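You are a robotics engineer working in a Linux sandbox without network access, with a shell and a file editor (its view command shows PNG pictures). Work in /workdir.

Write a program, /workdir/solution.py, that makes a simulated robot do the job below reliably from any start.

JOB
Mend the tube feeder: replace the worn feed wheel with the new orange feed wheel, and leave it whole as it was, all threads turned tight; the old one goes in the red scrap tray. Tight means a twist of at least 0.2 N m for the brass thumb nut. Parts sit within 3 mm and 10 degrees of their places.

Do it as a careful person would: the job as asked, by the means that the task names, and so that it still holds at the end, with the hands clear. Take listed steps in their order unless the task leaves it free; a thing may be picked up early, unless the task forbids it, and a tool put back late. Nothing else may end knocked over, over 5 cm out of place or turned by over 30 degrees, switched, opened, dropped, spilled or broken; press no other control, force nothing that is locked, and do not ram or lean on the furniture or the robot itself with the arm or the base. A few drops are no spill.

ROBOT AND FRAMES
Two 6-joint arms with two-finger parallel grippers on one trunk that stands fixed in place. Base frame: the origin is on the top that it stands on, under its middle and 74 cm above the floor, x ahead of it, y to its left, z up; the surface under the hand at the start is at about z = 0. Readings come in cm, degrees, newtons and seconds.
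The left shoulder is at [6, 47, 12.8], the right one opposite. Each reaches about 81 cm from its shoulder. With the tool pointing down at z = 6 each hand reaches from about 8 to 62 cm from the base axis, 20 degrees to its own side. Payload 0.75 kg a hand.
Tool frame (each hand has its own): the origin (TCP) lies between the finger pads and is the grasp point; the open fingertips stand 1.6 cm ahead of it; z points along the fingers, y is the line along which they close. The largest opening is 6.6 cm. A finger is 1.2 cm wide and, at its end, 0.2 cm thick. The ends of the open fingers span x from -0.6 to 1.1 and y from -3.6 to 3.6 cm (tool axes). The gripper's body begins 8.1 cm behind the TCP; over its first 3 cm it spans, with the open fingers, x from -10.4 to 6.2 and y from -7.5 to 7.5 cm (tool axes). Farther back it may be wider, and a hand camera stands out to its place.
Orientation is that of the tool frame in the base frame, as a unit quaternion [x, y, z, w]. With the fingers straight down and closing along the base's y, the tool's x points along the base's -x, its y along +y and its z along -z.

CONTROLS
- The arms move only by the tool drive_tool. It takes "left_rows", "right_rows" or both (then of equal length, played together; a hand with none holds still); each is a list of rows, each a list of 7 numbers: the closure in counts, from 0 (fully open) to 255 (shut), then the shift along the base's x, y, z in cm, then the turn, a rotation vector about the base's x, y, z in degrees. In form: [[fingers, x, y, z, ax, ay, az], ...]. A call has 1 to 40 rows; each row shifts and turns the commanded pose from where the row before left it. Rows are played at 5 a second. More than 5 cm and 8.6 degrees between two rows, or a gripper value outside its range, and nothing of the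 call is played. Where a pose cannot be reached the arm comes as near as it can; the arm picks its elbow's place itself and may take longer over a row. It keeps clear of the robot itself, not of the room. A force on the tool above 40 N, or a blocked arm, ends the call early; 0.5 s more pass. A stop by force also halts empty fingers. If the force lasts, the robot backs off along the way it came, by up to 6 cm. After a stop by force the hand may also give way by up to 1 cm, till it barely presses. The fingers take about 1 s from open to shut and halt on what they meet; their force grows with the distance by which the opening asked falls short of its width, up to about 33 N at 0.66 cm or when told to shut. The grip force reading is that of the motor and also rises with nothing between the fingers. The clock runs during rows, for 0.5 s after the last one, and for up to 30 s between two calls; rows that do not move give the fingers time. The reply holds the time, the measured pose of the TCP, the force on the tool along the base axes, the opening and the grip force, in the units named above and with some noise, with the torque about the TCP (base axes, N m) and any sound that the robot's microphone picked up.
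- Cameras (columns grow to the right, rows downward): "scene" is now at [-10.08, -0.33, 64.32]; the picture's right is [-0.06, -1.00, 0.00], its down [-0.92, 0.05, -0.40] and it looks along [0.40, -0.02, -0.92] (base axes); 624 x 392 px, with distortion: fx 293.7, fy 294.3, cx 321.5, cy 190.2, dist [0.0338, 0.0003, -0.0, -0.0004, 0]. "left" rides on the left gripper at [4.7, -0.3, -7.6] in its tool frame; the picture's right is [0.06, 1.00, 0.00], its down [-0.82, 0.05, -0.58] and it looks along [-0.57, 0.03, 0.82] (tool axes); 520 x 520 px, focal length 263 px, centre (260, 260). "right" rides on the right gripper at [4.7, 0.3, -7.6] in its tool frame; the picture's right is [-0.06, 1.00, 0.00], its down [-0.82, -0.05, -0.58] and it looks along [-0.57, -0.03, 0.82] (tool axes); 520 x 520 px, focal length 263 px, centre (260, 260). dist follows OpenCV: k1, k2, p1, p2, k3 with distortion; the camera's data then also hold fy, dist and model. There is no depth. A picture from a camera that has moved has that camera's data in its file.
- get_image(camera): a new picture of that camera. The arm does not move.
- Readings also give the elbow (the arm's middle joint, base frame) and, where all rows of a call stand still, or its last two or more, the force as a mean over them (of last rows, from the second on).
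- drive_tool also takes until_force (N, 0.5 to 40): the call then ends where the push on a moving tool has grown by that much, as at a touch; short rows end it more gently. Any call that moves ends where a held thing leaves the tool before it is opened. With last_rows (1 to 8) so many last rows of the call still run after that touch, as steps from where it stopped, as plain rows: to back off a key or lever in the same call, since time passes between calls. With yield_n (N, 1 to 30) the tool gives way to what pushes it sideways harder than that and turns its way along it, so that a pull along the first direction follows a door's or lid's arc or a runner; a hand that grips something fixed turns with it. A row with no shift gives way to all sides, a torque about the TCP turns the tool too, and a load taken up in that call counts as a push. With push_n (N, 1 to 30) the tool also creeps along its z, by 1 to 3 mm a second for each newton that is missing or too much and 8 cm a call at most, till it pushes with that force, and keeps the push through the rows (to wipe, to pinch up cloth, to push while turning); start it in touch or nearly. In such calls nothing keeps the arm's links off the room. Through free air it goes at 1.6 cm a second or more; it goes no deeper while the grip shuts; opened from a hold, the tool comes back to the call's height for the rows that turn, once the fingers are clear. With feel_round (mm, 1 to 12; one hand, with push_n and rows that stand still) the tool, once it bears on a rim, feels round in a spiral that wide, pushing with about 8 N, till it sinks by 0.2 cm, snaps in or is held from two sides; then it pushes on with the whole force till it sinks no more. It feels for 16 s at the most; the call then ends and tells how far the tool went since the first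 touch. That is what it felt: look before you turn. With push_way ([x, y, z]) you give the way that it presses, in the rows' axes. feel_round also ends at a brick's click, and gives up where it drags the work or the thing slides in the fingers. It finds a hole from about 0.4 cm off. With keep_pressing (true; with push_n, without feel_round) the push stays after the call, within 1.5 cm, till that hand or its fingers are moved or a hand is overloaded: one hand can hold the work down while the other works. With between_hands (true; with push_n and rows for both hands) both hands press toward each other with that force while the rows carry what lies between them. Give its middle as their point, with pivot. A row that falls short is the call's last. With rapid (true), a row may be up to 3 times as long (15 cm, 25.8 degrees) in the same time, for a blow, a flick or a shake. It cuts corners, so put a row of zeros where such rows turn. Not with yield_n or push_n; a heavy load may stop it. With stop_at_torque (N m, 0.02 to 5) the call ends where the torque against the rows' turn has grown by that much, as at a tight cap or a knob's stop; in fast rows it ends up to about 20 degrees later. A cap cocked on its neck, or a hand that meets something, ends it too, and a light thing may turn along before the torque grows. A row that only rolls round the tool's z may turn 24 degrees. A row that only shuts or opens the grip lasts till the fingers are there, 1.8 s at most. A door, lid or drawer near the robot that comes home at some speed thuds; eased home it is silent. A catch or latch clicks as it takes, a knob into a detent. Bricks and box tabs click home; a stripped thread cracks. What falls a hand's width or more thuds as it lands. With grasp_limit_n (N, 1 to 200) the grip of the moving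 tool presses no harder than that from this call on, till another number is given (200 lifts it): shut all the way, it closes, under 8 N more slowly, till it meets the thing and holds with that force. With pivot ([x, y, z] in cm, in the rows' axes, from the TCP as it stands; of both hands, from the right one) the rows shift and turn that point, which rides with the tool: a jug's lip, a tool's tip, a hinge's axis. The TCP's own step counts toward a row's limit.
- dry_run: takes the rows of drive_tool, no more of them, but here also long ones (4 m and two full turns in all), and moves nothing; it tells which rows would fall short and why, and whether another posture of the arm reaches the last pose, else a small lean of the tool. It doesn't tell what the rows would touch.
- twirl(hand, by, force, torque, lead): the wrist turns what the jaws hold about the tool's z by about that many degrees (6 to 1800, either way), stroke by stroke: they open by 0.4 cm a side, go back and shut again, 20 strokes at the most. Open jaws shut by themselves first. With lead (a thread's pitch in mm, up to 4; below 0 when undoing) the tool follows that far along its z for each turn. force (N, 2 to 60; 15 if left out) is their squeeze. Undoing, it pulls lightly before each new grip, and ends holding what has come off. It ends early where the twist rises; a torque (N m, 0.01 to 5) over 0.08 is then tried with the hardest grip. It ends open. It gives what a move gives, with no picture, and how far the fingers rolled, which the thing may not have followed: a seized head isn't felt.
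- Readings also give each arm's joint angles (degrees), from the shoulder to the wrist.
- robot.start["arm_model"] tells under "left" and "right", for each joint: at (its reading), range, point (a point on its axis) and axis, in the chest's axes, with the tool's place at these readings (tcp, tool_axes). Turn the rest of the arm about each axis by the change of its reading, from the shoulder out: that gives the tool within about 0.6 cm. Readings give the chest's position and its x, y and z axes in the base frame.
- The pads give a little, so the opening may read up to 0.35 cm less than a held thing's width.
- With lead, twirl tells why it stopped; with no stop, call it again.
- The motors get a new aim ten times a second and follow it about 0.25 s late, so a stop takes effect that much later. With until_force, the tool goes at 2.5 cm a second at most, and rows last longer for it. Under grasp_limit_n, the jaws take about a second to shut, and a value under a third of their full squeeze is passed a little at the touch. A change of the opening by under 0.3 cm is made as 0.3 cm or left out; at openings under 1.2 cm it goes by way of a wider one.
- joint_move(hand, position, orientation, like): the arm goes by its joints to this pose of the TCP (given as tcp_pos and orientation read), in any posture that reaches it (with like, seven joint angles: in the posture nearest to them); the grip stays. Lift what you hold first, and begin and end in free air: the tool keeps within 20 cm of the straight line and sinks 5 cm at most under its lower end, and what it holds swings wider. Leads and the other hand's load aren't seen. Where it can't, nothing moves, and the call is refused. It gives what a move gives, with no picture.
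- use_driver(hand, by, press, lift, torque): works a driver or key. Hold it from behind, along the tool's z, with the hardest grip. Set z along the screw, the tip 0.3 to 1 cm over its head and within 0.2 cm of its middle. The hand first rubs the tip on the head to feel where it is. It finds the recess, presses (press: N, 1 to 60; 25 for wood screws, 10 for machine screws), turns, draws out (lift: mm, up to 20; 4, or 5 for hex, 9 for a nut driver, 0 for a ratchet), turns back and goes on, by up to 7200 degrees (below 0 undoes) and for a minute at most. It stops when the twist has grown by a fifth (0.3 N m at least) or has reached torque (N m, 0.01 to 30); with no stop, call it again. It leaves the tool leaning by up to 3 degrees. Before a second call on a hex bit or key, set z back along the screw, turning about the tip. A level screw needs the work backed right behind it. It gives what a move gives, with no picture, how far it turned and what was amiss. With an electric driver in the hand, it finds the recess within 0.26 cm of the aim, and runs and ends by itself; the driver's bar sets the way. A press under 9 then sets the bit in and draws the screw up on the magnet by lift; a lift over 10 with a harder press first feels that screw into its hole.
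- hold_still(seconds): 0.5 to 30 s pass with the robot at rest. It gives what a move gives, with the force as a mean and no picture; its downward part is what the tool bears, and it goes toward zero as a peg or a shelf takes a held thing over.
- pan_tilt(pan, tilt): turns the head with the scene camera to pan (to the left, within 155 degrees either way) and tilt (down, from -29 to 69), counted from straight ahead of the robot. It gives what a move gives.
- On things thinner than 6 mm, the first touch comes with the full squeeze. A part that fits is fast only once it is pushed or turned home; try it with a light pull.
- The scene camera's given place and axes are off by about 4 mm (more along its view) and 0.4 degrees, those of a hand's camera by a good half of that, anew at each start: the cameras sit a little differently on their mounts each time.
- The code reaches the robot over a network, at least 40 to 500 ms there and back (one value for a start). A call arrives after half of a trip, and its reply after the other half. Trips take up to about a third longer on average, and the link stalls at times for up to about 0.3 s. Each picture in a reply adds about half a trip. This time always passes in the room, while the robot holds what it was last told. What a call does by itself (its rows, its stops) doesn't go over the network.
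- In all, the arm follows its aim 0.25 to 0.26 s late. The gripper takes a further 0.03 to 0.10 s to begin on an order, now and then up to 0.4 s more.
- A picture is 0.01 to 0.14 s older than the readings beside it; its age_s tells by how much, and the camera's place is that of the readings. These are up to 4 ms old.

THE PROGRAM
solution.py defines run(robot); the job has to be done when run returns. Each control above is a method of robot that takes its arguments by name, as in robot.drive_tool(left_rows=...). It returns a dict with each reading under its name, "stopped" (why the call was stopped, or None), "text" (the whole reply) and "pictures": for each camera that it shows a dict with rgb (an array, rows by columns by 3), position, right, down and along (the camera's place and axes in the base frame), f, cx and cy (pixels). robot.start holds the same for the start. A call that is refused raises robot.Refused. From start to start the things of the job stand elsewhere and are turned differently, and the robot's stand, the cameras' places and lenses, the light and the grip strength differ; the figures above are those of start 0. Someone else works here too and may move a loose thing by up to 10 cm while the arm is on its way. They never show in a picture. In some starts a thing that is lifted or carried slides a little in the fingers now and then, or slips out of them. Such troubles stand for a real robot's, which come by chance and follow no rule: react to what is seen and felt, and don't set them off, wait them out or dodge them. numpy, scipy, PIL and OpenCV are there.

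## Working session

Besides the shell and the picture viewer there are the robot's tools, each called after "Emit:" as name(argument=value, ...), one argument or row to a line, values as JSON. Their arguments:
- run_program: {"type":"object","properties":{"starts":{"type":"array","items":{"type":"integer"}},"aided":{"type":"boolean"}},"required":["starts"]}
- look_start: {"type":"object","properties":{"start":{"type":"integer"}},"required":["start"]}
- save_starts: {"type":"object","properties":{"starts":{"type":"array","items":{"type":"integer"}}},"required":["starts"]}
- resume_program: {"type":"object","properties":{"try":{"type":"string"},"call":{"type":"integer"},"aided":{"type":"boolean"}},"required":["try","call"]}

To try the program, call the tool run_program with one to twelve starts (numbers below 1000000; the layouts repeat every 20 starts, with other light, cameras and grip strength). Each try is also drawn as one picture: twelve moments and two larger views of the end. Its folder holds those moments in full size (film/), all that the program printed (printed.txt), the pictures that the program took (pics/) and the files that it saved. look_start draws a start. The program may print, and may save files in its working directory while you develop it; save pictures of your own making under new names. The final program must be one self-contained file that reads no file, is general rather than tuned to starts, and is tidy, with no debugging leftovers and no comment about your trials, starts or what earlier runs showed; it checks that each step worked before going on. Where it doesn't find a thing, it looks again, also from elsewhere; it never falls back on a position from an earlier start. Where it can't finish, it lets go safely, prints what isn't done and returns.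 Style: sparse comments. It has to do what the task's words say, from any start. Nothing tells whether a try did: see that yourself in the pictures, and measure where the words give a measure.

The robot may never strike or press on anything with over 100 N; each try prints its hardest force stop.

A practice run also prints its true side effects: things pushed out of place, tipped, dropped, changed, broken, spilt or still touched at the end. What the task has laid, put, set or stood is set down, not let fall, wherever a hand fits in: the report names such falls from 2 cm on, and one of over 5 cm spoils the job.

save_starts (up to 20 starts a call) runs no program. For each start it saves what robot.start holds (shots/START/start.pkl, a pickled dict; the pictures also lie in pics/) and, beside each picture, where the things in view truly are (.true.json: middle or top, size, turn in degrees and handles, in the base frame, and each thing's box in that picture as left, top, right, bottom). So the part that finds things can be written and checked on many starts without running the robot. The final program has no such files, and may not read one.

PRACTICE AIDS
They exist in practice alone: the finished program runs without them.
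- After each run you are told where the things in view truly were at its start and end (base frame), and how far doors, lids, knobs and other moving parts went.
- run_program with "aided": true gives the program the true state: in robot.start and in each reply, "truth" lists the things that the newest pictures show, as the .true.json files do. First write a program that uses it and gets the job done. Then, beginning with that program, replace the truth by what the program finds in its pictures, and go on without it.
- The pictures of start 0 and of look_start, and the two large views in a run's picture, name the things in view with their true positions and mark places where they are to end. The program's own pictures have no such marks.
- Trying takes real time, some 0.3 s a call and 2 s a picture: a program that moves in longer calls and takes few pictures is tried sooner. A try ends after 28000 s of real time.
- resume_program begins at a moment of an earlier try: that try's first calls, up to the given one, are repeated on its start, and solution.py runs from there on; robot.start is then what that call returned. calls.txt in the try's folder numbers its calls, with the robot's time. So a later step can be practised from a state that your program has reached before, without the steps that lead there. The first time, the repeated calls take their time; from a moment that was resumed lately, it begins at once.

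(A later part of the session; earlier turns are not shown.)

View /workdir/view/scenes0.png

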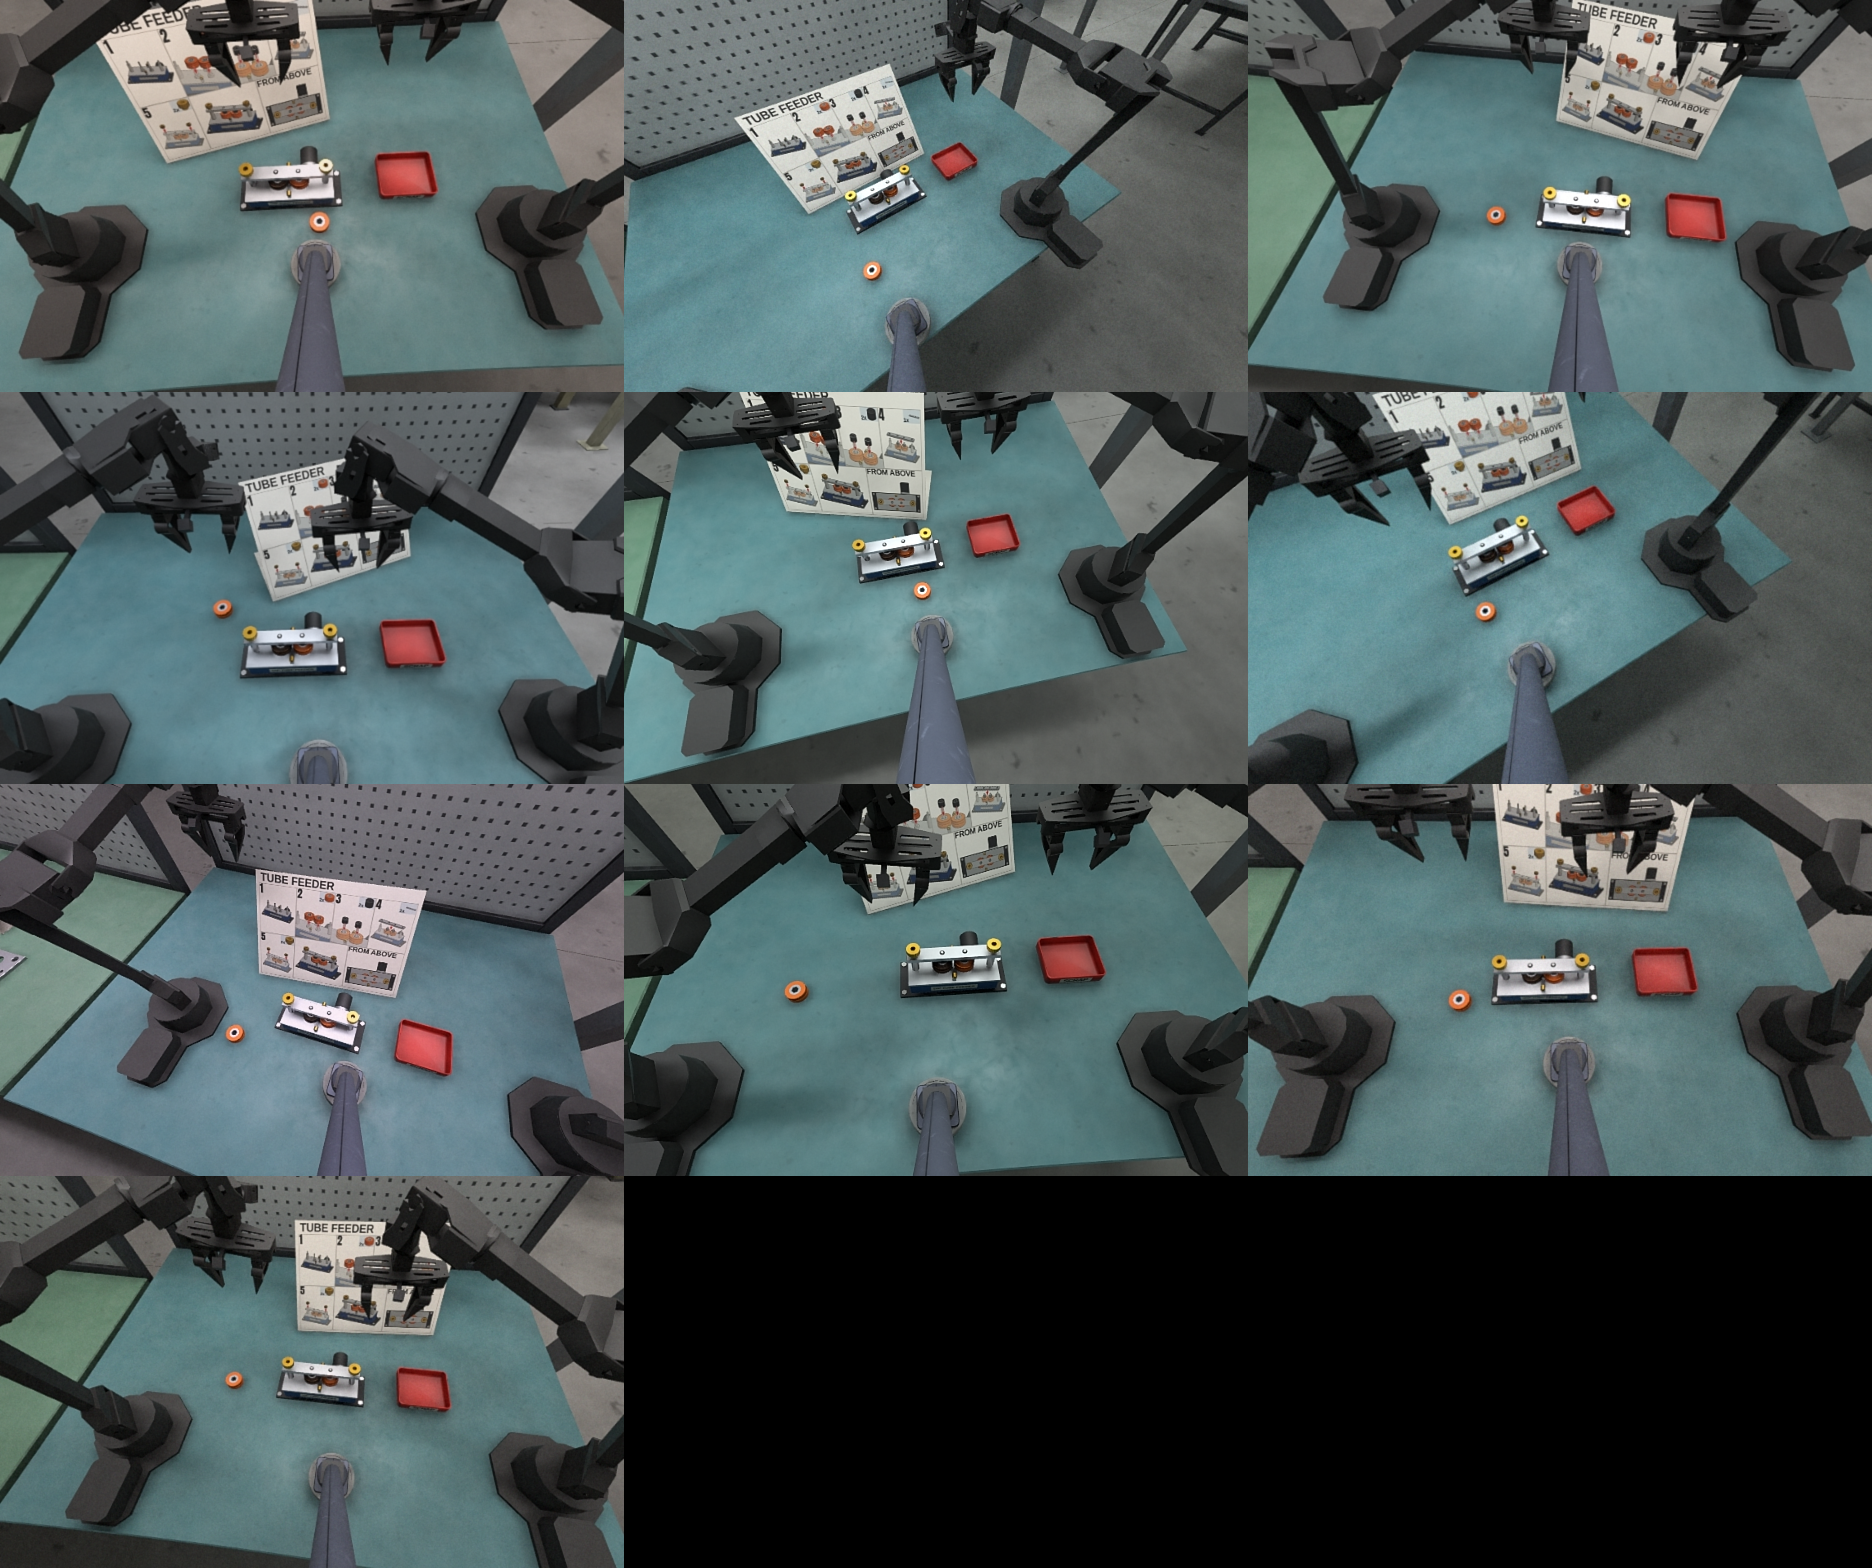

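View /workdir/view/scenes1.png

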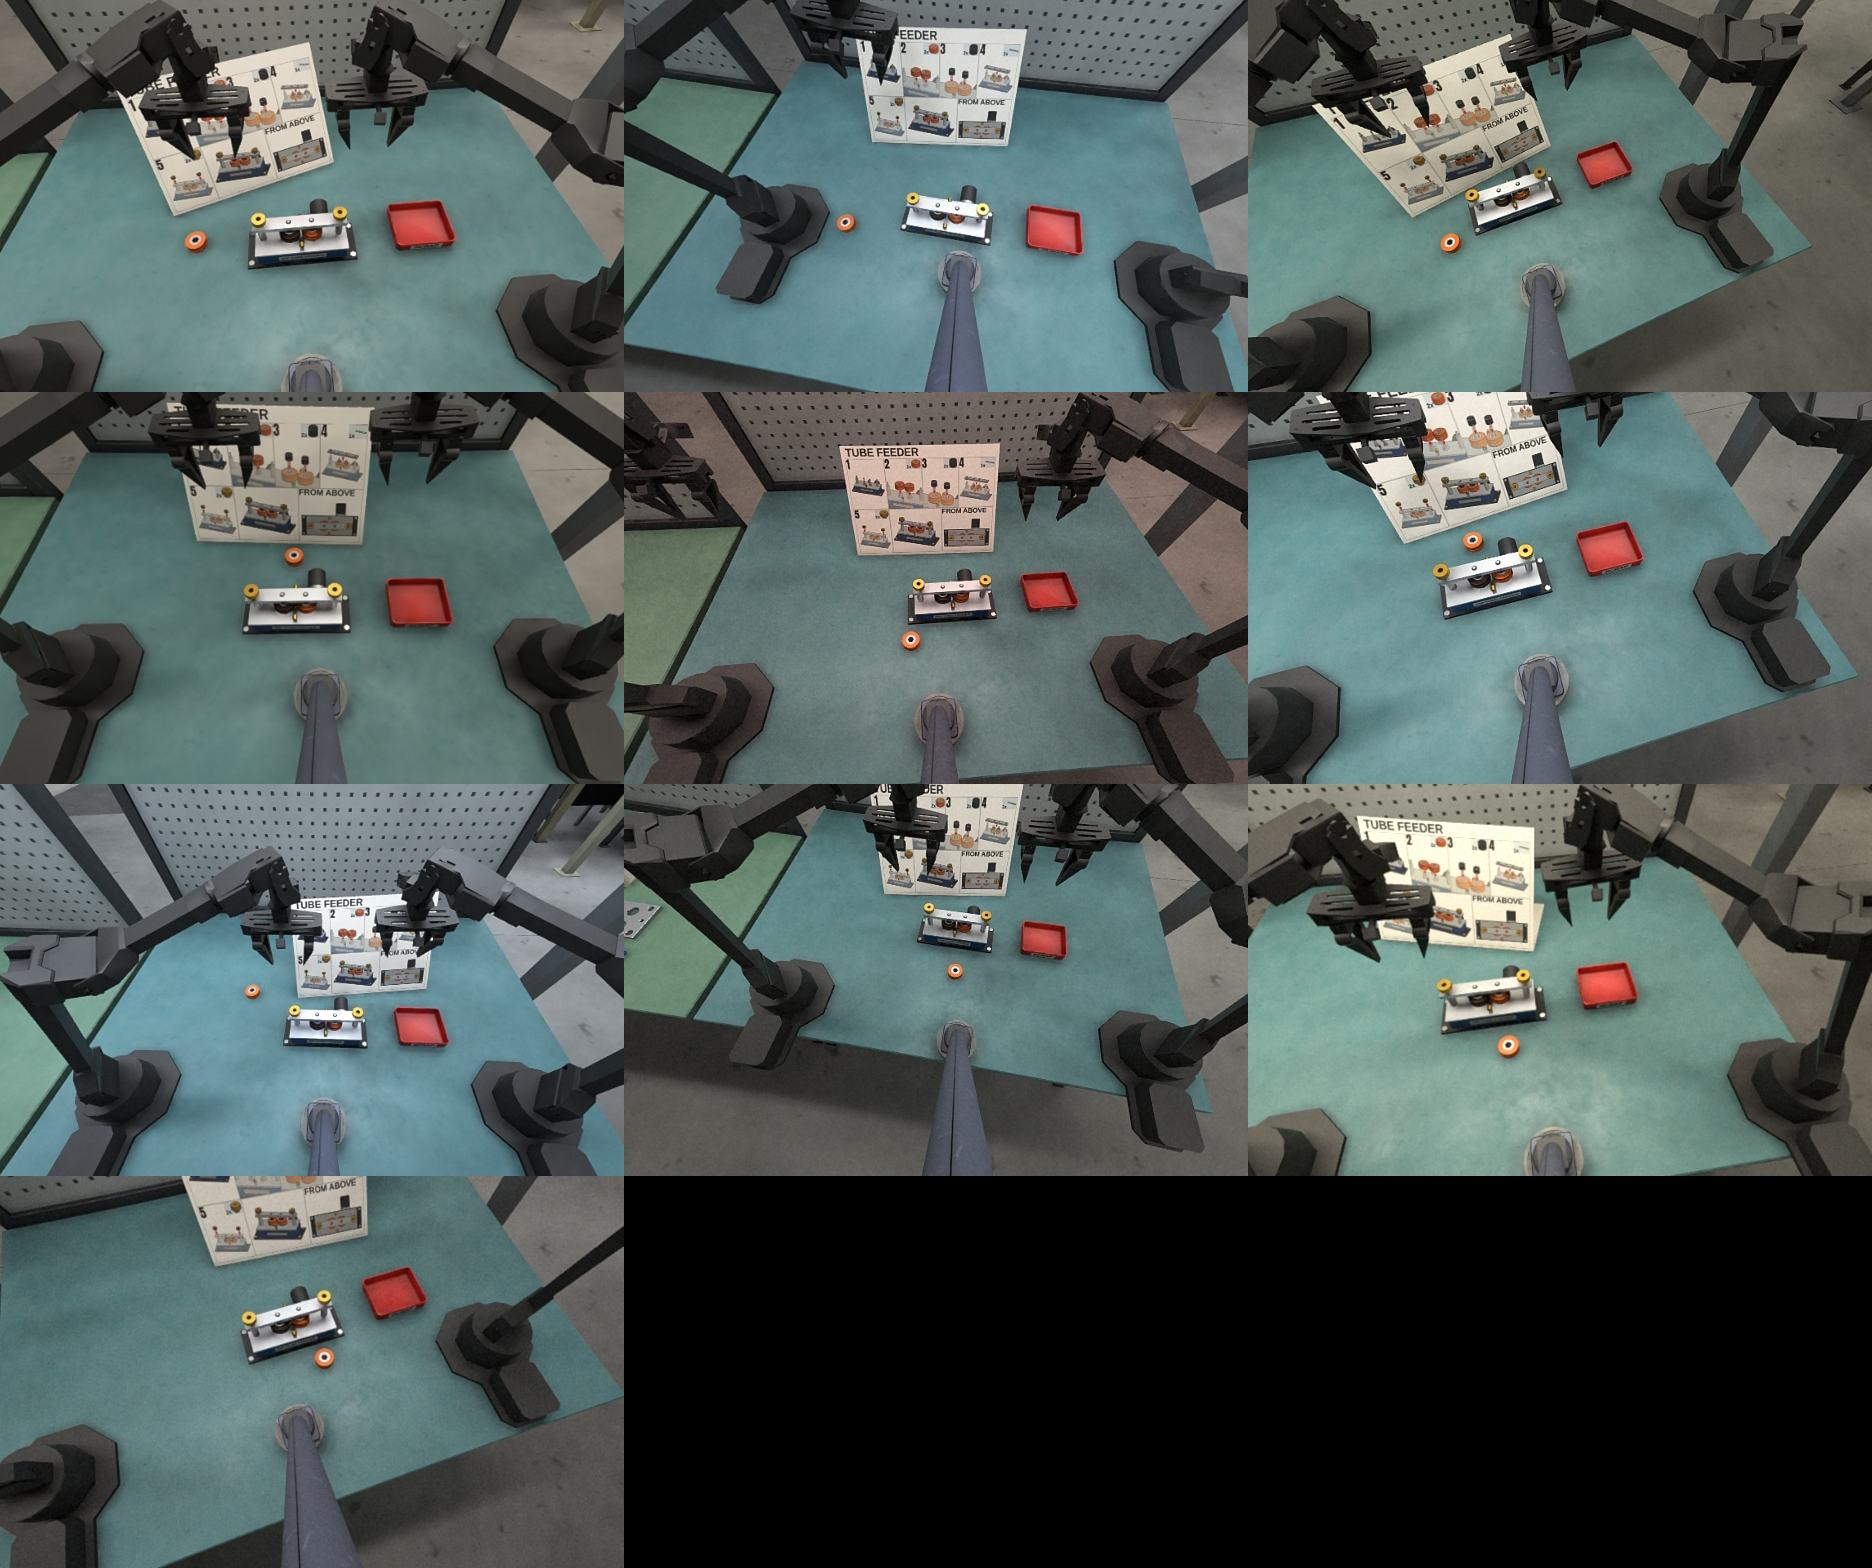

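```bash
cd /workdir; python3 -c "
import json,pickle
for i in range(20):
    t=json.load(open(f'shots/{i}/pics/000_scene.true.json'))['things']
    s=pickle.load(open(f'shots/{i}/start.pkl','rb'))
    print('---',i,s['left_tcp_pos'],s['right_tcp_pos'],s['head pan, tilt'],s['chest position'],s['pictures']['scene']['position'],s['pictures']['scene']['f'], s['arm_model']['left']['point'][1])
    for x in t:
        if x['name']!='scrap':print('   ',x['name'],x.get('centre',x.get('top')),x['size'],x['yaw'])
"
```

```text
--- 0 [27.72, 7.95, 26.94] [30.59, -17.71, 27.11] [-3.2, 66.5] [-0.02, -0.01, 12.81] [-10.08  -0.33  64.32] 293.7 [6.0, 47.0, 0.0]
    orange feed wheel [9.6, -1.2, 1.0] [4.4, 4.4, 2.0] -19.0
    orange feed wheel [18.0, 2.7, 6.6] [4.4, 4.4, 2.0] -90.0
    bearing bridge [18.0, 5.0, 9.8] [19.0, 2.8, 1.0] -90.0
    brass thumb nut [18.0, 13.0, 11.3] [2.8, 2.8, 2.0] -90.0
    brass thumb nut [18.0, -3.0, 11.3] [2.8, 2.8, 2.0] -90.0
    worn feed wheel [18.0, 7.3, 6.6] [4.4, 4.4, 2.0] -90.0
    leaflet [41.6, 17.4, 13.3] [42.0, 19.3, 26.5] -75.0
    red scrap tray [20.0, -22.0, 1.5] [13.0, 11.0, 3.0] -90.0
--- 1 [39.56, 47.09, 26.6] [35.47, -39.54, 27.21] [-33.5, 56.0] [-0.02, -0.01, 12.81] [-10.01  -3.96  65.54] 239.0 [6.0, 47.0, 0.0]
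    orange feed wheel [16.0, 2.3, 1.0] [4.4, 4.4, 2.0] -108.0
    orange feed wheel [33.0, -12.3, 6.6] [4.4, 4.4, 2.0] -90.0
    bearing bridge [33.0, -10.0, 9.8] [19.0, 2.8, 1.0] -90.0
    brass thumb nut [33.0, -2.0, 11.3] [2.8, 2.8, 2.0] -90.0
    brass thumb nut [33.0, -18.0, 11.3] [2.8, 2.8, 2.0] -90.0
    worn feed wheel [33.0, -7.7, 6.6] [4.4, 4.4, 2.0] -90.0
    red scrap tray [35.0, -37.0, 1.5] [13.0, 11.0, 3.0] -90.0
    leaflet [53.5, -9.1, 13.3] [42.0, 19.3, 26.5] -88.0
--- 2 [33.62, 10.79, 26.96] [30.3, -18.29, 30.27] [6.5, 64.9] [-0.0, 0.01, 12.79] [-9.91  0.7  64.49] 267.0 [6.0, 47.0, 0.0]
    orange feed wheel [10.1, 21.9, 1.0] [4.4, 4.4, 2.0] 2.0
    orange feed wheel [13.0, -2.3, 6.6] [4.4, 4.4, 2.0] -90.0
    bearing bridge [13.0, 0.0, 9.8] [19.0, 2.8, 1.0] -90.0
    brass thumb nut [13.0, 8.0, 11.3] [2.8, 2.8, 2.0] -90.0
    brass thumb nut [13.0, -8.0, 11.3] [2.8, 2.8, 2.0] -90.0
    worn feed wheel [13.0, 2.3, 6.6] [4.4, 4.4, 2.0] -90.0
    leaflet [46.8, -11.6, 13.3] [42.0, 19.3, 26.5] -103.0
    red scrap tray [15.0, -27.0, 1.5] [13.0, 11.0, 3.0] -90.0
--- 3 [30.64, 17.76, 29.25] [27.95, -6.9, 26.96] [-1.9, 51.5] [-0.0, 0.01, 12.8] [-8.37 -0.25 66.11] 305.6 [6.0, 47.0, 0.0]
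    orange feed wheel [36.3, 23.2, 1.0] [4.4, 4.4, 2.0] 163.0
    orange feed wheel [23.0, 2.7, 6.6] [4.4, 4.4, 2.0] -90.0
    bearing bridge [23.0, 5.0, 9.8] [19.0, 2.8, 1.0] -90.0
    brass thumb nut [23.0, 13.0, 11.3] [2.8, 2.8, 2.0] -90.0
    brass thumb nut [23.0, -3.0, 11.3] [2.8, 2.8, 2.0] -90.0
    worn feed wheel [23.0, 7.3, 6.6] [4.4, 4.4, 2.0] -90.0
    red scrap tray [25.0, -22.0, 1.5] [13.0, 11.0, 3.0] -90.0
    leaflet [55.1, -5.3, 13.3] [42.0, 19.3, 26.5] -69.0
--- 4 [32.08, 14.91, 26.98] [31.21, -16.61, 27.04] [-11.7, 68.8] [-0.01, 0.01, 12.81] [-10.43  -1.15  63.97] 254.7 [6.0, 47.0, 0.0]
    orange feed wheel [12.6, 0.5, 1.0] [4.4, 4.4, 2.0] -32.0
    orange feed wheel [23.0, 2.7, 6.6] [4.4, 4.4, 2.0] -90.0
    bearing bridge [23.0, 5.0, 9.8] [19.0, 2.8, 1.0] -90.0
    brass thumb nut [23.0, 13.0, 11.3] [2.8, 2.8, 2.0] -90.0
    brass thumb nut [23.0, -3.0, 11.3] [2.8, 2.8, 2.0] -90.0
    worn feed wheel [23.0, 7.3, 6.6] [4.4, 4.4, 2.0] -90.0
    leaflet [49.8, 13.2, 13.3] [42.0, 19.3, 26.5] -106.0
    red scrap tray [25.0, -22.0, 1.5] [13.0, 11.0, 3.0] -90.0
--- 5 [28.48, 4.57, 26.93] [38.91, -38.59, 27.12] [-30.3, 66.0] [-0.01, -0.0, 12.81] [-10.81  -3.02  64.39] 276.4 [6.0, 47.0, 0.0]
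    orange feed wheel [16.9, 3.9, 1.0] [4.4, 4.4, 2.0] 175.0
    orange feed wheel [28.0, -7.3, 6.6] [4.4, 4.4, 2.0] -90.0
    bearing bridge [28.0, -5.0, 9.8] [19.0, 2.8, 1.0] -90.0
    brass thumb nut [28.0, 3.0, 11.3] [2.8, 2.8, 2.0] -90.0
    brass thumb nut [28.0, -13.0, 11.3] [2.8, 2.8, 2.0] -90.0
    worn feed wheel [28.0, -2.7, 6.6] [4.4, 4.4, 2.0] -90.0
    red scrap tray [30.0, -32.0, 1.5] [13.0, 11.0, 3.0] -90.0
    leaflet [54.8, -18.7, 13.3] [42.0, 19.3, 26.5] -91.0
--- 6 [35.1, 40.31, 32.07] [30.03, -47.07, 32.42] [17.4, 58.3] [0.01, 0.0, 12.8] [-9.4   2.08 65.26] 247.0 [6.0, 47.0, 0.0]
    orange feed wheel [3.7, 30.9, 1.0] [4.4, 4.4, 2.0] -66.0
    orange feed wheel [13.0, 7.7, 6.6] [4.4, 4.4, 2.0] -90.0
    bearing bridge [13.0, 10.0, 9.8] [19.0, 2.8, 1.0] -90.0
    brass thumb nut [13.0, 18.0, 11.3] [2.8, 2.8, 2.0] -90.0
    brass thumb nut [13.0, 2.0, 11.3] [2.8, 2.8, 2.0] -90.0
    worn feed wheel [13.0, 12.3, 6.6] [4.4, 4.4, 2.0] -90.0
    leaflet [34.9, 13.4, 13.3] [42.0, 19.3, 26.5] -84.0
--- 7 [28.31, 5.56, 26.88] [33.2, -25.44, 27.12] [-4.3, 59.5] [0.01, -0.0, 12.8] [-9.23 -0.51 65.11] 329.2 [6.0, 47.0, 0.0]
    orange feed wheel [26.3, 29.2, 1.0] [4.4, 4.4, 2.0] -11.0
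    orange feed wheel [28.0, -7.3, 6.6] [4.4, 4.4, 2.0] -90.0
    bearing bridge [28.0, -5.0, 9.8] [19.0, 2.8, 1.0] -90.0
    brass thumb nut [28.0, 3.0, 11.3] [2.8, 2.8, 2.0] -90.0
    brass thumb nut [28.0, -13.0, 11.3] [2.8, 2.8, 2.0] -90.0
    worn feed wheel [28.0, -2.7, 6.6] [4.4, 4.4, 2.0] -90.0
    red scrap tray [30.0, -32.0, 1.5] [13.0, 11.0, 3.0] -90.0
    leaflet [63.2, -2.2, 13.3] [42.0, 19.3, 26.5] -73.0
--- 8 [29.22, 20.07, 29.16] [27.81, -7.27, 26.98] [-1.6, 65.2] [0.0, -0.02, 12.79] [-9.91 -0.17 64.46] 304.0 [6.0, 47.0, 0.0]
    orange feed wheel [14.3, 23.4, 1.0] [4.4, 4.4, 2.0] -117.0
    orange feed wheel [18.0, 2.7, 6.6] [4.4, 4.4, 2.0] -90.0
    bearing bridge [18.0, 5.0, 9.8] [19.0, 2.8, 1.0] -90.0
    brass thumb nut [18.0, 13.0, 11.3] [2.8, 2.8, 2.0] -90.0
    brass thumb nut [18.0, -3.0, 11.3] [2.8, 2.8, 2.0] -90.0
    worn feed wheel [18.0, 7.3, 6.6] [4.4, 4.4, 2.0] -90.0
    leaflet [49.0, -6.1, 13.3] [42.0, 19.3, 26.5] -95.0
    red scrap tray [20.0, -22.0, 1.5] [13.0, 11.0, 3.0] -90.0
--- 9 [28.27, 21.33, 30.39] [27.8, -7.34, 26.95] [6.9, 59.2] [-0.0, 0.01, 12.8] [-9.23  0.83 65.14] 260.8 [6.0, 47.0, 0.0]
    orange feed wheel [22.0, 29.0, 1.0] [4.4, 4.4, 2.0] -60.0
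    orange feed wheel [23.0, 2.7, 6.6] [4.4, 4.4, 2.0] -90.0
    bearing bridge [23.0, 5.0, 9.8] [19.0, 2.8, 1.0] -90.0
    brass thumb nut [23.0, 13.0, 11.3] [2.8, 2.8, 2.0] -90.0
    brass thumb nut [23.0, -3.0, 11.3] [2.8, 2.8, 2.0] -90.0
    worn feed wheel [23.0, 7.3, 6.6] [4.4, 4.4, 2.0] -90.0
    red scrap tray [25.0, -22.0, 1.5] [13.0, 11.0, 3.0] -90.0
    leaflet [52.8, -5.6, 13.3] [42.0, 19.3, 26.5] -86.0
--- 10 [32.78, 13.24, 26.98] [32.76, -13.15, 27.01] [-5.6, 51.7] [-0.0, 0.0, 12.8] [-8.42 -0.75 66.09] 333.1 [6.0, 47.0, 0.0]
    orange feed wheel [30.8, 23.2, 1.0] [4.4, 4.4, 2.0] 100.0
    orange feed wheel [28.0, -2.3, 6.6] [4.4, 4.4, 2.0] -90.0
    bearing bridge [28.0, 0.0, 9.8] [19.0, 2.8, 1.0] -90.0
    brass thumb nut [28.0, 8.0, 11.3] [2.8, 2.8, 2.0] -90.0
    brass thumb nut [28.0, -8.0, 11.3] [2.8, 2.8, 2.0] -90.0
    worn feed wheel [28.0, 2.3, 6.6] [4.4, 4.4, 2.0] -90.0
    leaflet [54.6, 12.9, 13.3] [42.0, 19.3, 26.5] -71.0
    red scrap tray [30.0, -27.0, 1.5] [13.0, 11.0, 3.0] -90.0
--- 11 [26.75, 23.25, 33.01] [30.01, -46.95, 32.44] [10.1, 62.9] [-0.01, 0.01, 12.78] [-9.73  1.13 64.71] 255.1 [6.0, 47.0, 0.0]
    orange feed wheel [7.7, 30.9, 1.0] [4.4, 4.4, 2.0] 76.0
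    orange feed wheel [13.0, 2.7, 6.6] [4.4, 4.4, 2.0] -90.0
    bearing bridge [13.0, 5.0, 9.8] [19.0, 2.8, 1.0] -90.0
    brass thumb nut [13.0, 13.0, 11.3] [2.8, 2.8, 2.0] -90.0
    brass thumb nut [13.0, -3.0, 11.3] [2.8, 2.8, 2.0] -90.0
    worn feed wheel [13.0, 7.3, 6.6] [4.4, 4.4, 2.0] -90.0
    leaflet [47.0, 13.0, 13.3] [42.0, 19.3, 26.5] -82.0
    red scrap tray [15.0, -22.0, 1.5] [13.0, 11.0, 3.0] -90.0
--- 12 [32.94, 12.7, 26.97] [31.97, -14.93, 27.06] [-22.1, 62.4] [-0.01, 0.0, 12.82] [-10.03  -2.42  64.76] 263.5 [6.0, 47.0, 0.0]
    orange feed wheel [18.5, 17.6, 1.0] [4.4, 4.4, 2.0] 43.0
    orange feed wheel [23.0, -2.3, 6.6] [4.4, 4.4, 2.0] -90.0
    bearing bridge [23.0, 0.0, 9.8] [19.0, 2.8, 1.0] -90.0
    brass thumb nut [23.0, 8.0, 11.3] [2.8, 2.8, 2.0] -90.0
    brass thumb nut [23.0, -8.0, 11.3] [2.8, 2.8, 2.0] -90.0
    worn feed wheel [23.0, 2.3, 6.6] [4.4, 4.4, 2.0] -90.0
    leaflet [42.9, 7.1, 13.3] [42.0, 19.3, 26.5] -79.0
    red scrap tray [25.0, -27.0, 1.5] [13.0, 11.0, 3.0] -90.0
--- 13 [31.61, 15.96, 27.02] [32.06, -14.88, 27.02] [-0.8, 61.6] [-0.01, 0.01, 12.8] [-9.46 -0.09 64.87] 308.9 [6.0, 47.0, 0.0]
    orange feed wheel [32.9, 6.0, 1.0] [4.4, 4.4, 2.0] 1.0
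    orange feed wheel [18.0, 2.7, 6.6] [4.4, 4.4, 2.0] -90.0
    bearing bridge [18.0, 5.0, 9.8] [19.0, 2.8, 1.0] -90.0
    brass thumb nut [18.0, 13.0, 11.3] [2.8, 2.8, 2.0] -90.0
    brass thumb nut [18.0, -3.0, 11.3] [2.8, 2.8, 2.0] -90.0
    worn feed wheel [18.0, 7.3, 6.6] [4.4, 4.4, 2.0] -90.0
    leaflet [47.2, 9.6, 13.3] [42.0, 19.3, 26.5] -92.0
    red scrap tray [20.0, -22.0, 1.5] [13.0, 11.0, 3.0] -90.0
--- 14 [39.57, 46.87, 26.43] [33.81, -24.59, 27.08] [-4.2, 55.8] [-0.01, -0.01, 12.8] [-8.82 -0.53 65.56] 273.2 [6.0, 47.0, 0.0]
    orange feed wheel [18.5, 5.9, 1.0] [4.4, 4.4, 2.0] 26.0
    orange feed wheel [28.0, -7.3, 6.6] [4.4, 4.4, 2.0] -90.0
    bearing bridge [28.0, -5.0, 9.8] [19.0, 2.8, 1.0] -90.0
    brass thumb nut [28.0, 3.0, 11.3] [2.8, 2.8, 2.0] -90.0
    brass thumb nut [28.0, -13.0, 11.3] [2.8, 2.8, 2.0] -90.0
    worn feed wheel [28.0, -2.7, 6.6] [4.4, 4.4, 2.0] -90.0
    red scrap tray [30.0, -32.0, 1.5] [13.0, 11.0, 3.0] -90.0
    leaflet [56.8, 0.8, 13.3] [42.0, 19.3, 26.5] -92.0
--- 15 [32.38, 14.14, 26.98] [31.7, -15.52, 27.07] [-15.7, 64.1] [-0.01, -0.03, 12.79] [-9.99 -1.68 64.59] 316.0 [6.0, 47.0, 0.0]
    orange feed wheel [35.6, 7.9, 1.0] [4.4, 4.4, 2.0] -176.0
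    orange feed wheel [23.0, 2.7, 6.6] [4.4, 4.4, 2.0] -90.0
    bearing bridge [23.0, 5.0, 9.8] [19.0, 2.8, 1.0] -90.0
    brass thumb nut [23.0, 13.0, 11.3] [2.8, 2.8, 2.0] -90.0
    brass thumb nut [23.0, -3.0, 11.3] [2.8, 2.8, 2.0] -90.0
    worn feed wheel [23.0, 7.3, 6.6] [4.4, 4.4, 2.0] -90.0
    red scrap tray [25.0, -22.0, 1.5] [13.0, 11.0, 3.0] -90.0
    leaflet [52.3, 4.2, 13.3] [42.0, 19.3, 26.5] -82.0
--- 16 [27.63, 8.52, 27.02] [30.47, -17.92, 27.02] [2.0, 51.8] [0.01, -0.02, 12.82] [-8.4   0.27 66.07] 243.9 [6.0, 47.0, 0.0]
    orange feed wheel [35.8, 23.8, 1.0] [4.4, 4.4, 2.0] -43.0
    orange feed wheel [23.0, -2.3, 6.6] [4.4, 4.4, 2.0] -90.0
    bearing bridge [23.0, 0.0, 9.8] [19.0, 2.8, 1.0] -90.0
    brass thumb nut [23.0, 8.0, 11.3] [2.8, 2.8, 2.0] -90.0
    brass thumb nut [23.0, -8.0, 11.3] [2.8, 2.8, 2.0] -90.0
    worn feed wheel [23.0, 2.3, 6.6] [4.4, 4.4, 2.0] -90.0
    leaflet [46.3, -10.7, 13.3] [42.0, 19.3, 26.5] -83.0
    red scrap tray [25.0, -27.0, 1.5] [13.0, 11.0, 3.0] -90.0
--- 17 [31.68, 15.71, 27.05] [33.01, -12.46, 26.97] [9.5, 65.0] [-0.0, 0.0, 12.8] [-9.97  1.01 64.49] 237.1 [6.0, 47.0, 0.0]
    orange feed wheel [20.0, 3.2, 1.0] [4.4, 4.4, 2.0] 149.0
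    orange feed wheel [33.0, 2.7, 6.6] [4.4, 4.4, 2.0] -90.0
    bearing bridge [33.0, 5.0, 9.8] [19.0, 2.8, 1.0] -90.0
    brass thumb nut [33.0, 13.0, 11.3] [2.8, 2.8, 2.0] -90.0
    brass thumb nut [33.0, -3.0, 11.3] [2.8, 2.8, 2.0] -90.0
    worn feed wheel [33.0, 7.3, 6.6] [4.4, 4.4, 2.0] -90.0
    red scrap tray [35.0, -22.0, 1.5] [13.0, 11.0, 3.0] -90.0
    leaflet [58.3, 12.7, 13.3] [42.0, 19.3, 26.5] -82.0
--- 18 [29.39, 19.75, 27.06] [33.29, -11.49, 26.96] [-8.1, 52.9] [-0.01, 0.0, 12.8] [-8.58 -1.06 65.93] 326.5 [6.0, 47.0, 0.0]
    orange feed wheel [22.8, 7.0, 1.0] [4.4, 4.4, 2.0] 22.0
    orange feed wheel [33.0, 7.7, 6.6] [4.4, 4.4, 2.0] -90.0
    black spacer [33.0, 7.7, 8.4] [2.0, 2.0, 1.6] -90.0
    bearing bridge [33.0, 10.0, 9.8] [19.0, 2.8, 1.0] -90.0
    brass thumb nut [33.0, 18.0, 11.3] [2.8, 2.8, 2.0] -90.0
    brass thumb nut [33.0, 2.0, 11.3] [2.8, 2.8, 2.0] -90.0
    worn feed wheel [33.0, 12.3, 6.6] [4.4, 4.4, 2.0] -90.0
    red scrap tray [35.0, -17.0, 1.5] [13.0, 11.0, 3.0] -90.0
    leaflet [64.2, 17.4, 13.3] [42.0, 19.3, 26.5] -105.0
--- 19 [39.6, 47.0, 26.5] [39.25, -36.94, 27.12] [-18.6, 68.8] [0.01, 0.01, 12.79] [-10.52  -1.84  63.73] 298.5 [6.0, 47.0, 0.0]
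    orange feed wheel [14.0, -10.1, 1.0] [4.4, 4.4, 2.0] -168.0
    orange feed wheel [23.0, -7.3, 6.6] [4.4, 4.4, 2.0] -90.0
    bearing bridge [23.0, -5.0, 9.8] [19.0, 2.8, 1.0] -90.0
    brass thumb nut [23.0, 3.0, 11.3] [2.8, 2.8, 2.0] -90.0
    brass thumb nut [23.0, -13.0, 11.3] [2.8, 2.8, 2.0] -90.0
    worn feed wheel [23.0, -2.7, 6.6] [4.4, 4.4, 2.0] -90.0
    red scrap tray [25.0, -32.0, 1.5] [13.0, 11.0, 3.0] -90.0
    leaflet [56.2, -13.0, 13.3] [42.0, 19.3, 26.5] -94.0
```

```bash
cd /workdir; python3 -c "
import pickle, numpy as np
from PIL import Image
ims=[]
for i,c in [(2,'right'),(13,'left'),(17,'left'),(9,'right'),(10,'left'),(15,'left')]:
    ims.append(pickle.load(open(f'shots/{i}/start.pkl','rb'))['pictures'][c]['rgb'][::-1,::-1])
im=np.vstack([np.hstack(ims[r*3:r*3+3]) for r in range(2)])
Image.fromarray(im).save(f'view/hands.png')
"
```

```text
(no output)
```

View /workdir/view/hands.png

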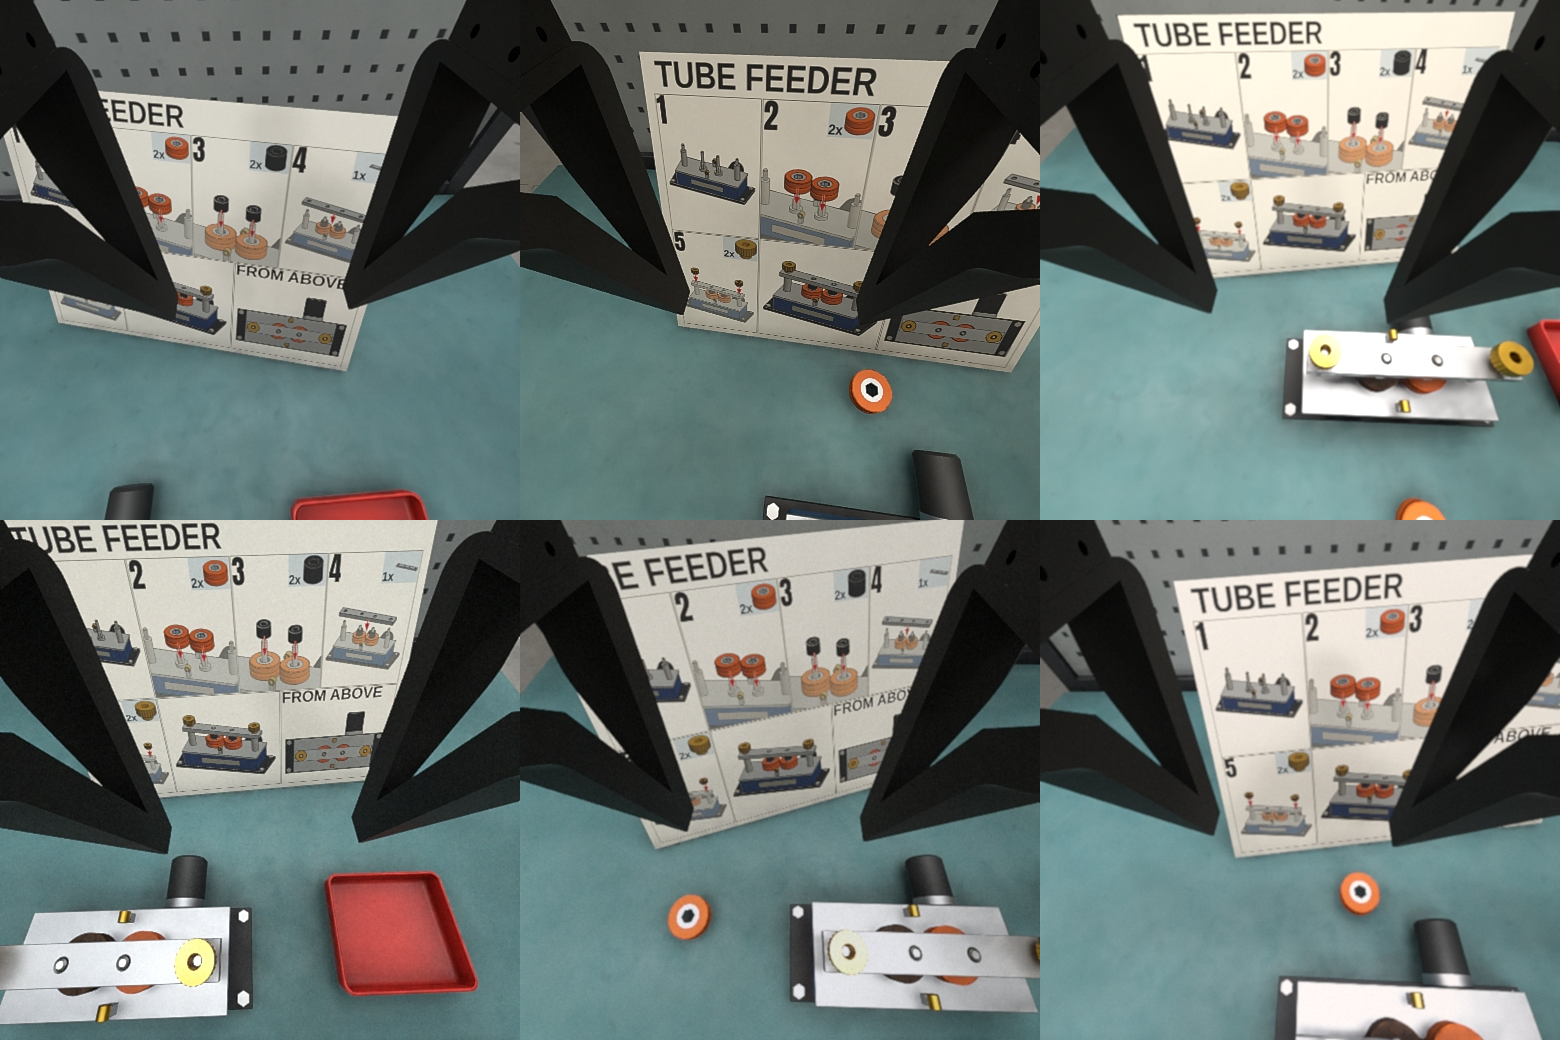

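```bash
cd /workdir; mkdir -p dev; cat > solution.py <<'EOF'
import numpy as np, pickle
from scipy.spatial.transform import Rotation as Rot
DOWN = np.diag([-1., 1., -1.])
def rv(*v): return Rot.from_rotvec(np.radians(v)).as_matrix()
class Arm:
    def __init__(s, robot, side):
        s.r, s.side, s.g = robot, side, 0
        s.take(robot.start); s.cp, s.cR = s.p.copy(), s.R.copy()
    def take(s, o):
        s.o = o
        s.p = np.array(o[s.side+'_tcp_pos']); s.R = Rot.from_quat(o[s.side+'_orientation']).as_matrix()
    def go(s, p, R, step=3., still=2, **k):
        d = np.array(p)-s.cp; w = np.degrees(Rot.from_matrix(R@s.cR.T).as_rotvec())
        n = int(max(1, np.ceil(np.linalg.norm(d)/step), np.ceil(np.linalg.norm(w)/7)))
        rows = [[s.g, *(d/n), *(w/n)]]*n + [[s.g,0,0,0,0,0,0]]*still
        o = s.r.drive_tool(**{s.side+'_rows': rows}, **k)
        s.take(o); s.cp, s.cR = np.array(p, float), R
        print(s.side, 'cmd', np.round(p,2), 'err', np.round(s.p-s.cp,2), np.round(np.degrees(Rot.from_matrix(s.R@R.T).as_rotvec()),2), o['stopped'], o[s.side+'_force'], o[s.side+'_joint angles'], list(o['pictures']), o['time_s'])
        return o
def run(robot):
    L, R = Arm(robot,'left'), Arm(robot,'right')
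    T = {t['name']: t for t in robot.start['truth']} if isinstance(robot.start['truth'], list) else robot.start['truth']
    print(robot.start['truth'])
    print([m for m in dir(robot) if not m.startswith('__')])
    F = np.array([23., 5., 0.])
    R.go([25,-35,27], DOWN)
    o = L.go(F+[0,0,22], DOWN); print(o['text'])
    log=[]
    def snap():
        o = robot.get_image(camera='left'); log.append(o); return o
    o=snap(); print(o['text'], o.keys())
    L.go(F+[0,0,15], DOWN); snap()
    L.go(F+[0,8,15], DOWN); snap()
    L.go(F+[0,8,14.2], DOWN); snap()
    for i in range(3): L.go(F+[0,8.2+.2*i,14.2], DOWN)
    for i in range(3): L.go(F+[0,8.4-.2*i,14.2], DOWN)
    L.go(F+[0,8,20], DOWN)
    L.go(F+[-8,6,17], rv(0,-30,0)@DOWN); snap()
    L.go(F+[-7,4,9], rv(0,-35,0)@DOWN); snap()
    L.go(F+[-7,6,20], DOWN)
    L.go(F+[0,16,18], rv(0,0,-90)@DOWN); snap()
    L.go(F+[0,15,11], rv(-35,0,0)@rv(0,0,-90)@DOWN); snap()
    L.go(F+[0,18,22], rv(0,0,-90)@DOWN)
    pickle.dump(log, open('log.pkl','wb'))
EOF
```

```text
(no output)
```

Emit:
run_program(
  starts=[9],
  aided=true,
)

```text
start 9: the program ran to its end; ended at 42 s after 26 calls; force stops 0; side effects: none; picture: runs/002_start9/film.png
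truly, at the start (base frame, cm): orange feed wheel middle [22.0, 29.0, 1.0], turned -60.0 degrees; orange feed wheel middle [23.0, 2.7, 6.6], turned -90.0 degrees; bearing bridge middle [23.0, 5.0, 9.8], turned -90.0 degrees; brass thumb nut middle [23.0, 13.0, 11.3], turned -90.0 degrees; brass thumb nut middle [23.0, -3.0, 11.3], turned -90.0 degrees; worn feed wheel middle [23.0, 7.3, 6.6], turned -90.0 degrees; scrap top [25.0, -22.0, 0.4], turned -90.0 degrees; red scrap tray middle [25.0, -22.0, 1.5], turned -90.0 degrees; leaflet middle [52.8, -5.6, 13.3], turned -86.0 degrees
truly, at the end (base frame, cm): orange feed wheel middle [22.0, 29.0, 1.0], turned -60.0 degrees; orange feed wheel middle [23.0, 2.7, 6.6], turned -90.0 degrees; bearing bridge middle [23.0, 5.0, 9.8], turned -90.0 degrees; brass thumb nut middle [23.0, 13.0, 11.3], turned -90.0 degrees; brass thumb nut middle [23.0, -3.0, 11.3], turned -90.0 degrees; worn feed wheel middle [23.0, 7.3, 6.6], turned -90.0 degrees; scrap top [25.0, -22.0, 0.4], turned -90.0 degrees; red scrap tray middle [25.0, -22.0, 1.5], turned -90.0 degrees; leaflet middle [52.8, -5.6, 13.3], turned -86.0 degrees
.11, -50.82, 42.5]
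left joints allow a turn about the tool's z of: [240.0, -100.0]
chest position: [-0.0, 0.01, 12.8]
chest axes: [[1.0, 0.0, 0.0], [0.0, 1.0, 0.0], [0.0, 0.0, 1.0]]
head pan, tilt: [6.9, 59.2]
taken dict_keys(['stopped', 'text', 'taken', 'truth', 'pictures'])
left cmd [23.  5. 15.] err [-0.06  0.2   0.04] [ 0.   -0.34 -0.23] None [0.7, -2.0, 1.4] [68.0, 18.9, 0.0, 79.2, -0.2, 81.8, 67.8] [] 8.4
left cmd [23. 13. 15.] err [-0.23  0.02 -0.43] [0.57 0.11 0.23] None [2.5, -6.0, 0.8] [63.8, 6.0, 0.0, 98.4, -0.2, 76.2, 64.0] [] 10.9
left cmd [23.  13.  14.2] err [-0.26  0.1  -0.22] [0.46 0.   0.23] None [2.1, -3.8, 1.3] [63.8, 5.9, 0.0, 99.7, -0.2, 74.8, 64.0] [] 13.1
left cmd [23.  13.2 14.2] err [-0.25  0.04 -0.35] [0.57 0.   0.11] None [1.9, -3.3, 0.3] [63.7, 5.9, 0.0, 100.0, -0.2, 74.6, 63.9] [] 15.2
left cmd [23.  13.4 14.2] err [-0.27  0.05 -0.34] [0.57 0.   0.23] None [2.1, -6.0, 0.1] [63.6, 5.6, 0.0, 100.3, -0.2, 74.6, 63.8] [] 16.7
left cmd [23.  13.6 14.2] err [-0.2   0.02 -0.28] [0.46 0.   0.23] None [2.5, -6.1, 1.3] [63.4, 5.3, 0.0, 100.7, -0.2, 74.6, 63.6] [] 18.2
left cmd [23.  13.4 14.2] err [-0.19  0.23 -0.28] [0.46 0.   0.23] None [0.3, -1.6, -1.0] [63.4, 5.3, 0.0, 100.7, -0.2, 74.5, 63.6] [] 19.8
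left cmd [23.  13.2 14.2] err [-0.19  0.42 -0.27] [0.46 0.   0.23] None [-1.3, 2.8, -1.2] [63.4, 5.3, 0.0, 100.7, -0.2, 74.6, 63.6] [] 21.4
left cmd [23.  13.  14.2] err [-0.14  0.55 -0.1 ] [ 0.34 -0.11  0.23] None [-2.5, 3.8, -2.0] [63.4, 5.3, 0.0, 100.4, -0.2, 74.7, 63.6] [] 23.0
left cmd [23. 13. 20.] err [-0.03  0.34 -0.87] [1.26 0.46 0.34] None [0.2, 0.7, -3.6] [63.4, 4.6, 0.0, 91.4, -0.2, 85.4, 63.6] [] 24.7
left cmd [15. 11. 17.] err [-0.04  0.08  0.37] [-0.46 -0.27 -0.48] None [-0.7, -0.1, 2.0] [91.8, 1.6, 0.0, 103.9, -31.2, 76.9, 99.3] [] 27.0
left cmd [16.  9.  9.] err [0.15 0.19 0.35] [-0.33 -0.53 -0.1 ] None [0.9, -0.9, 2.3] [92.2, 11.8, 0.0, 109.0, -39.3, 66.3, 110.7] [] 29.6
left cmd [16. 11. 20.] err [-0.21  0.26 -0.68] [ 1.38 -0.34  0.23] None [-2.3, 1.8, -3.4] [75.0, 3.2, 0.0, 92.7, -0.6, 85.3, 75.2] [] 32.5
left cmd [23. 21. 18.] err [-0.09 -0.06 -0.04] [0.49 1.46 0.16] None [2.6, -5.0, 0.2] [56.5, -7.6, 0.0, 107.9, 0.9, 80.8, -33.6] [] 36.4
left cmd [23. 20. 11.] err [-0.18  0.09  0.25] [ 0.1   1.52 -0.56] None [2.1, -3.4, 1.0] [41.7, -15.5, 0.0, 137.1, 41.1, 42.7, -75.4] [] 39.3
left cmd [23. 23. 22.] err [-0.2   0.46  0.  ] [0.08 1.54 0.32] None [-1.7, 2.7, -3.5] [53.7, -12.5, 0.0, 105.2, 1.1, 88.3, -36.1] [] 42.3
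```

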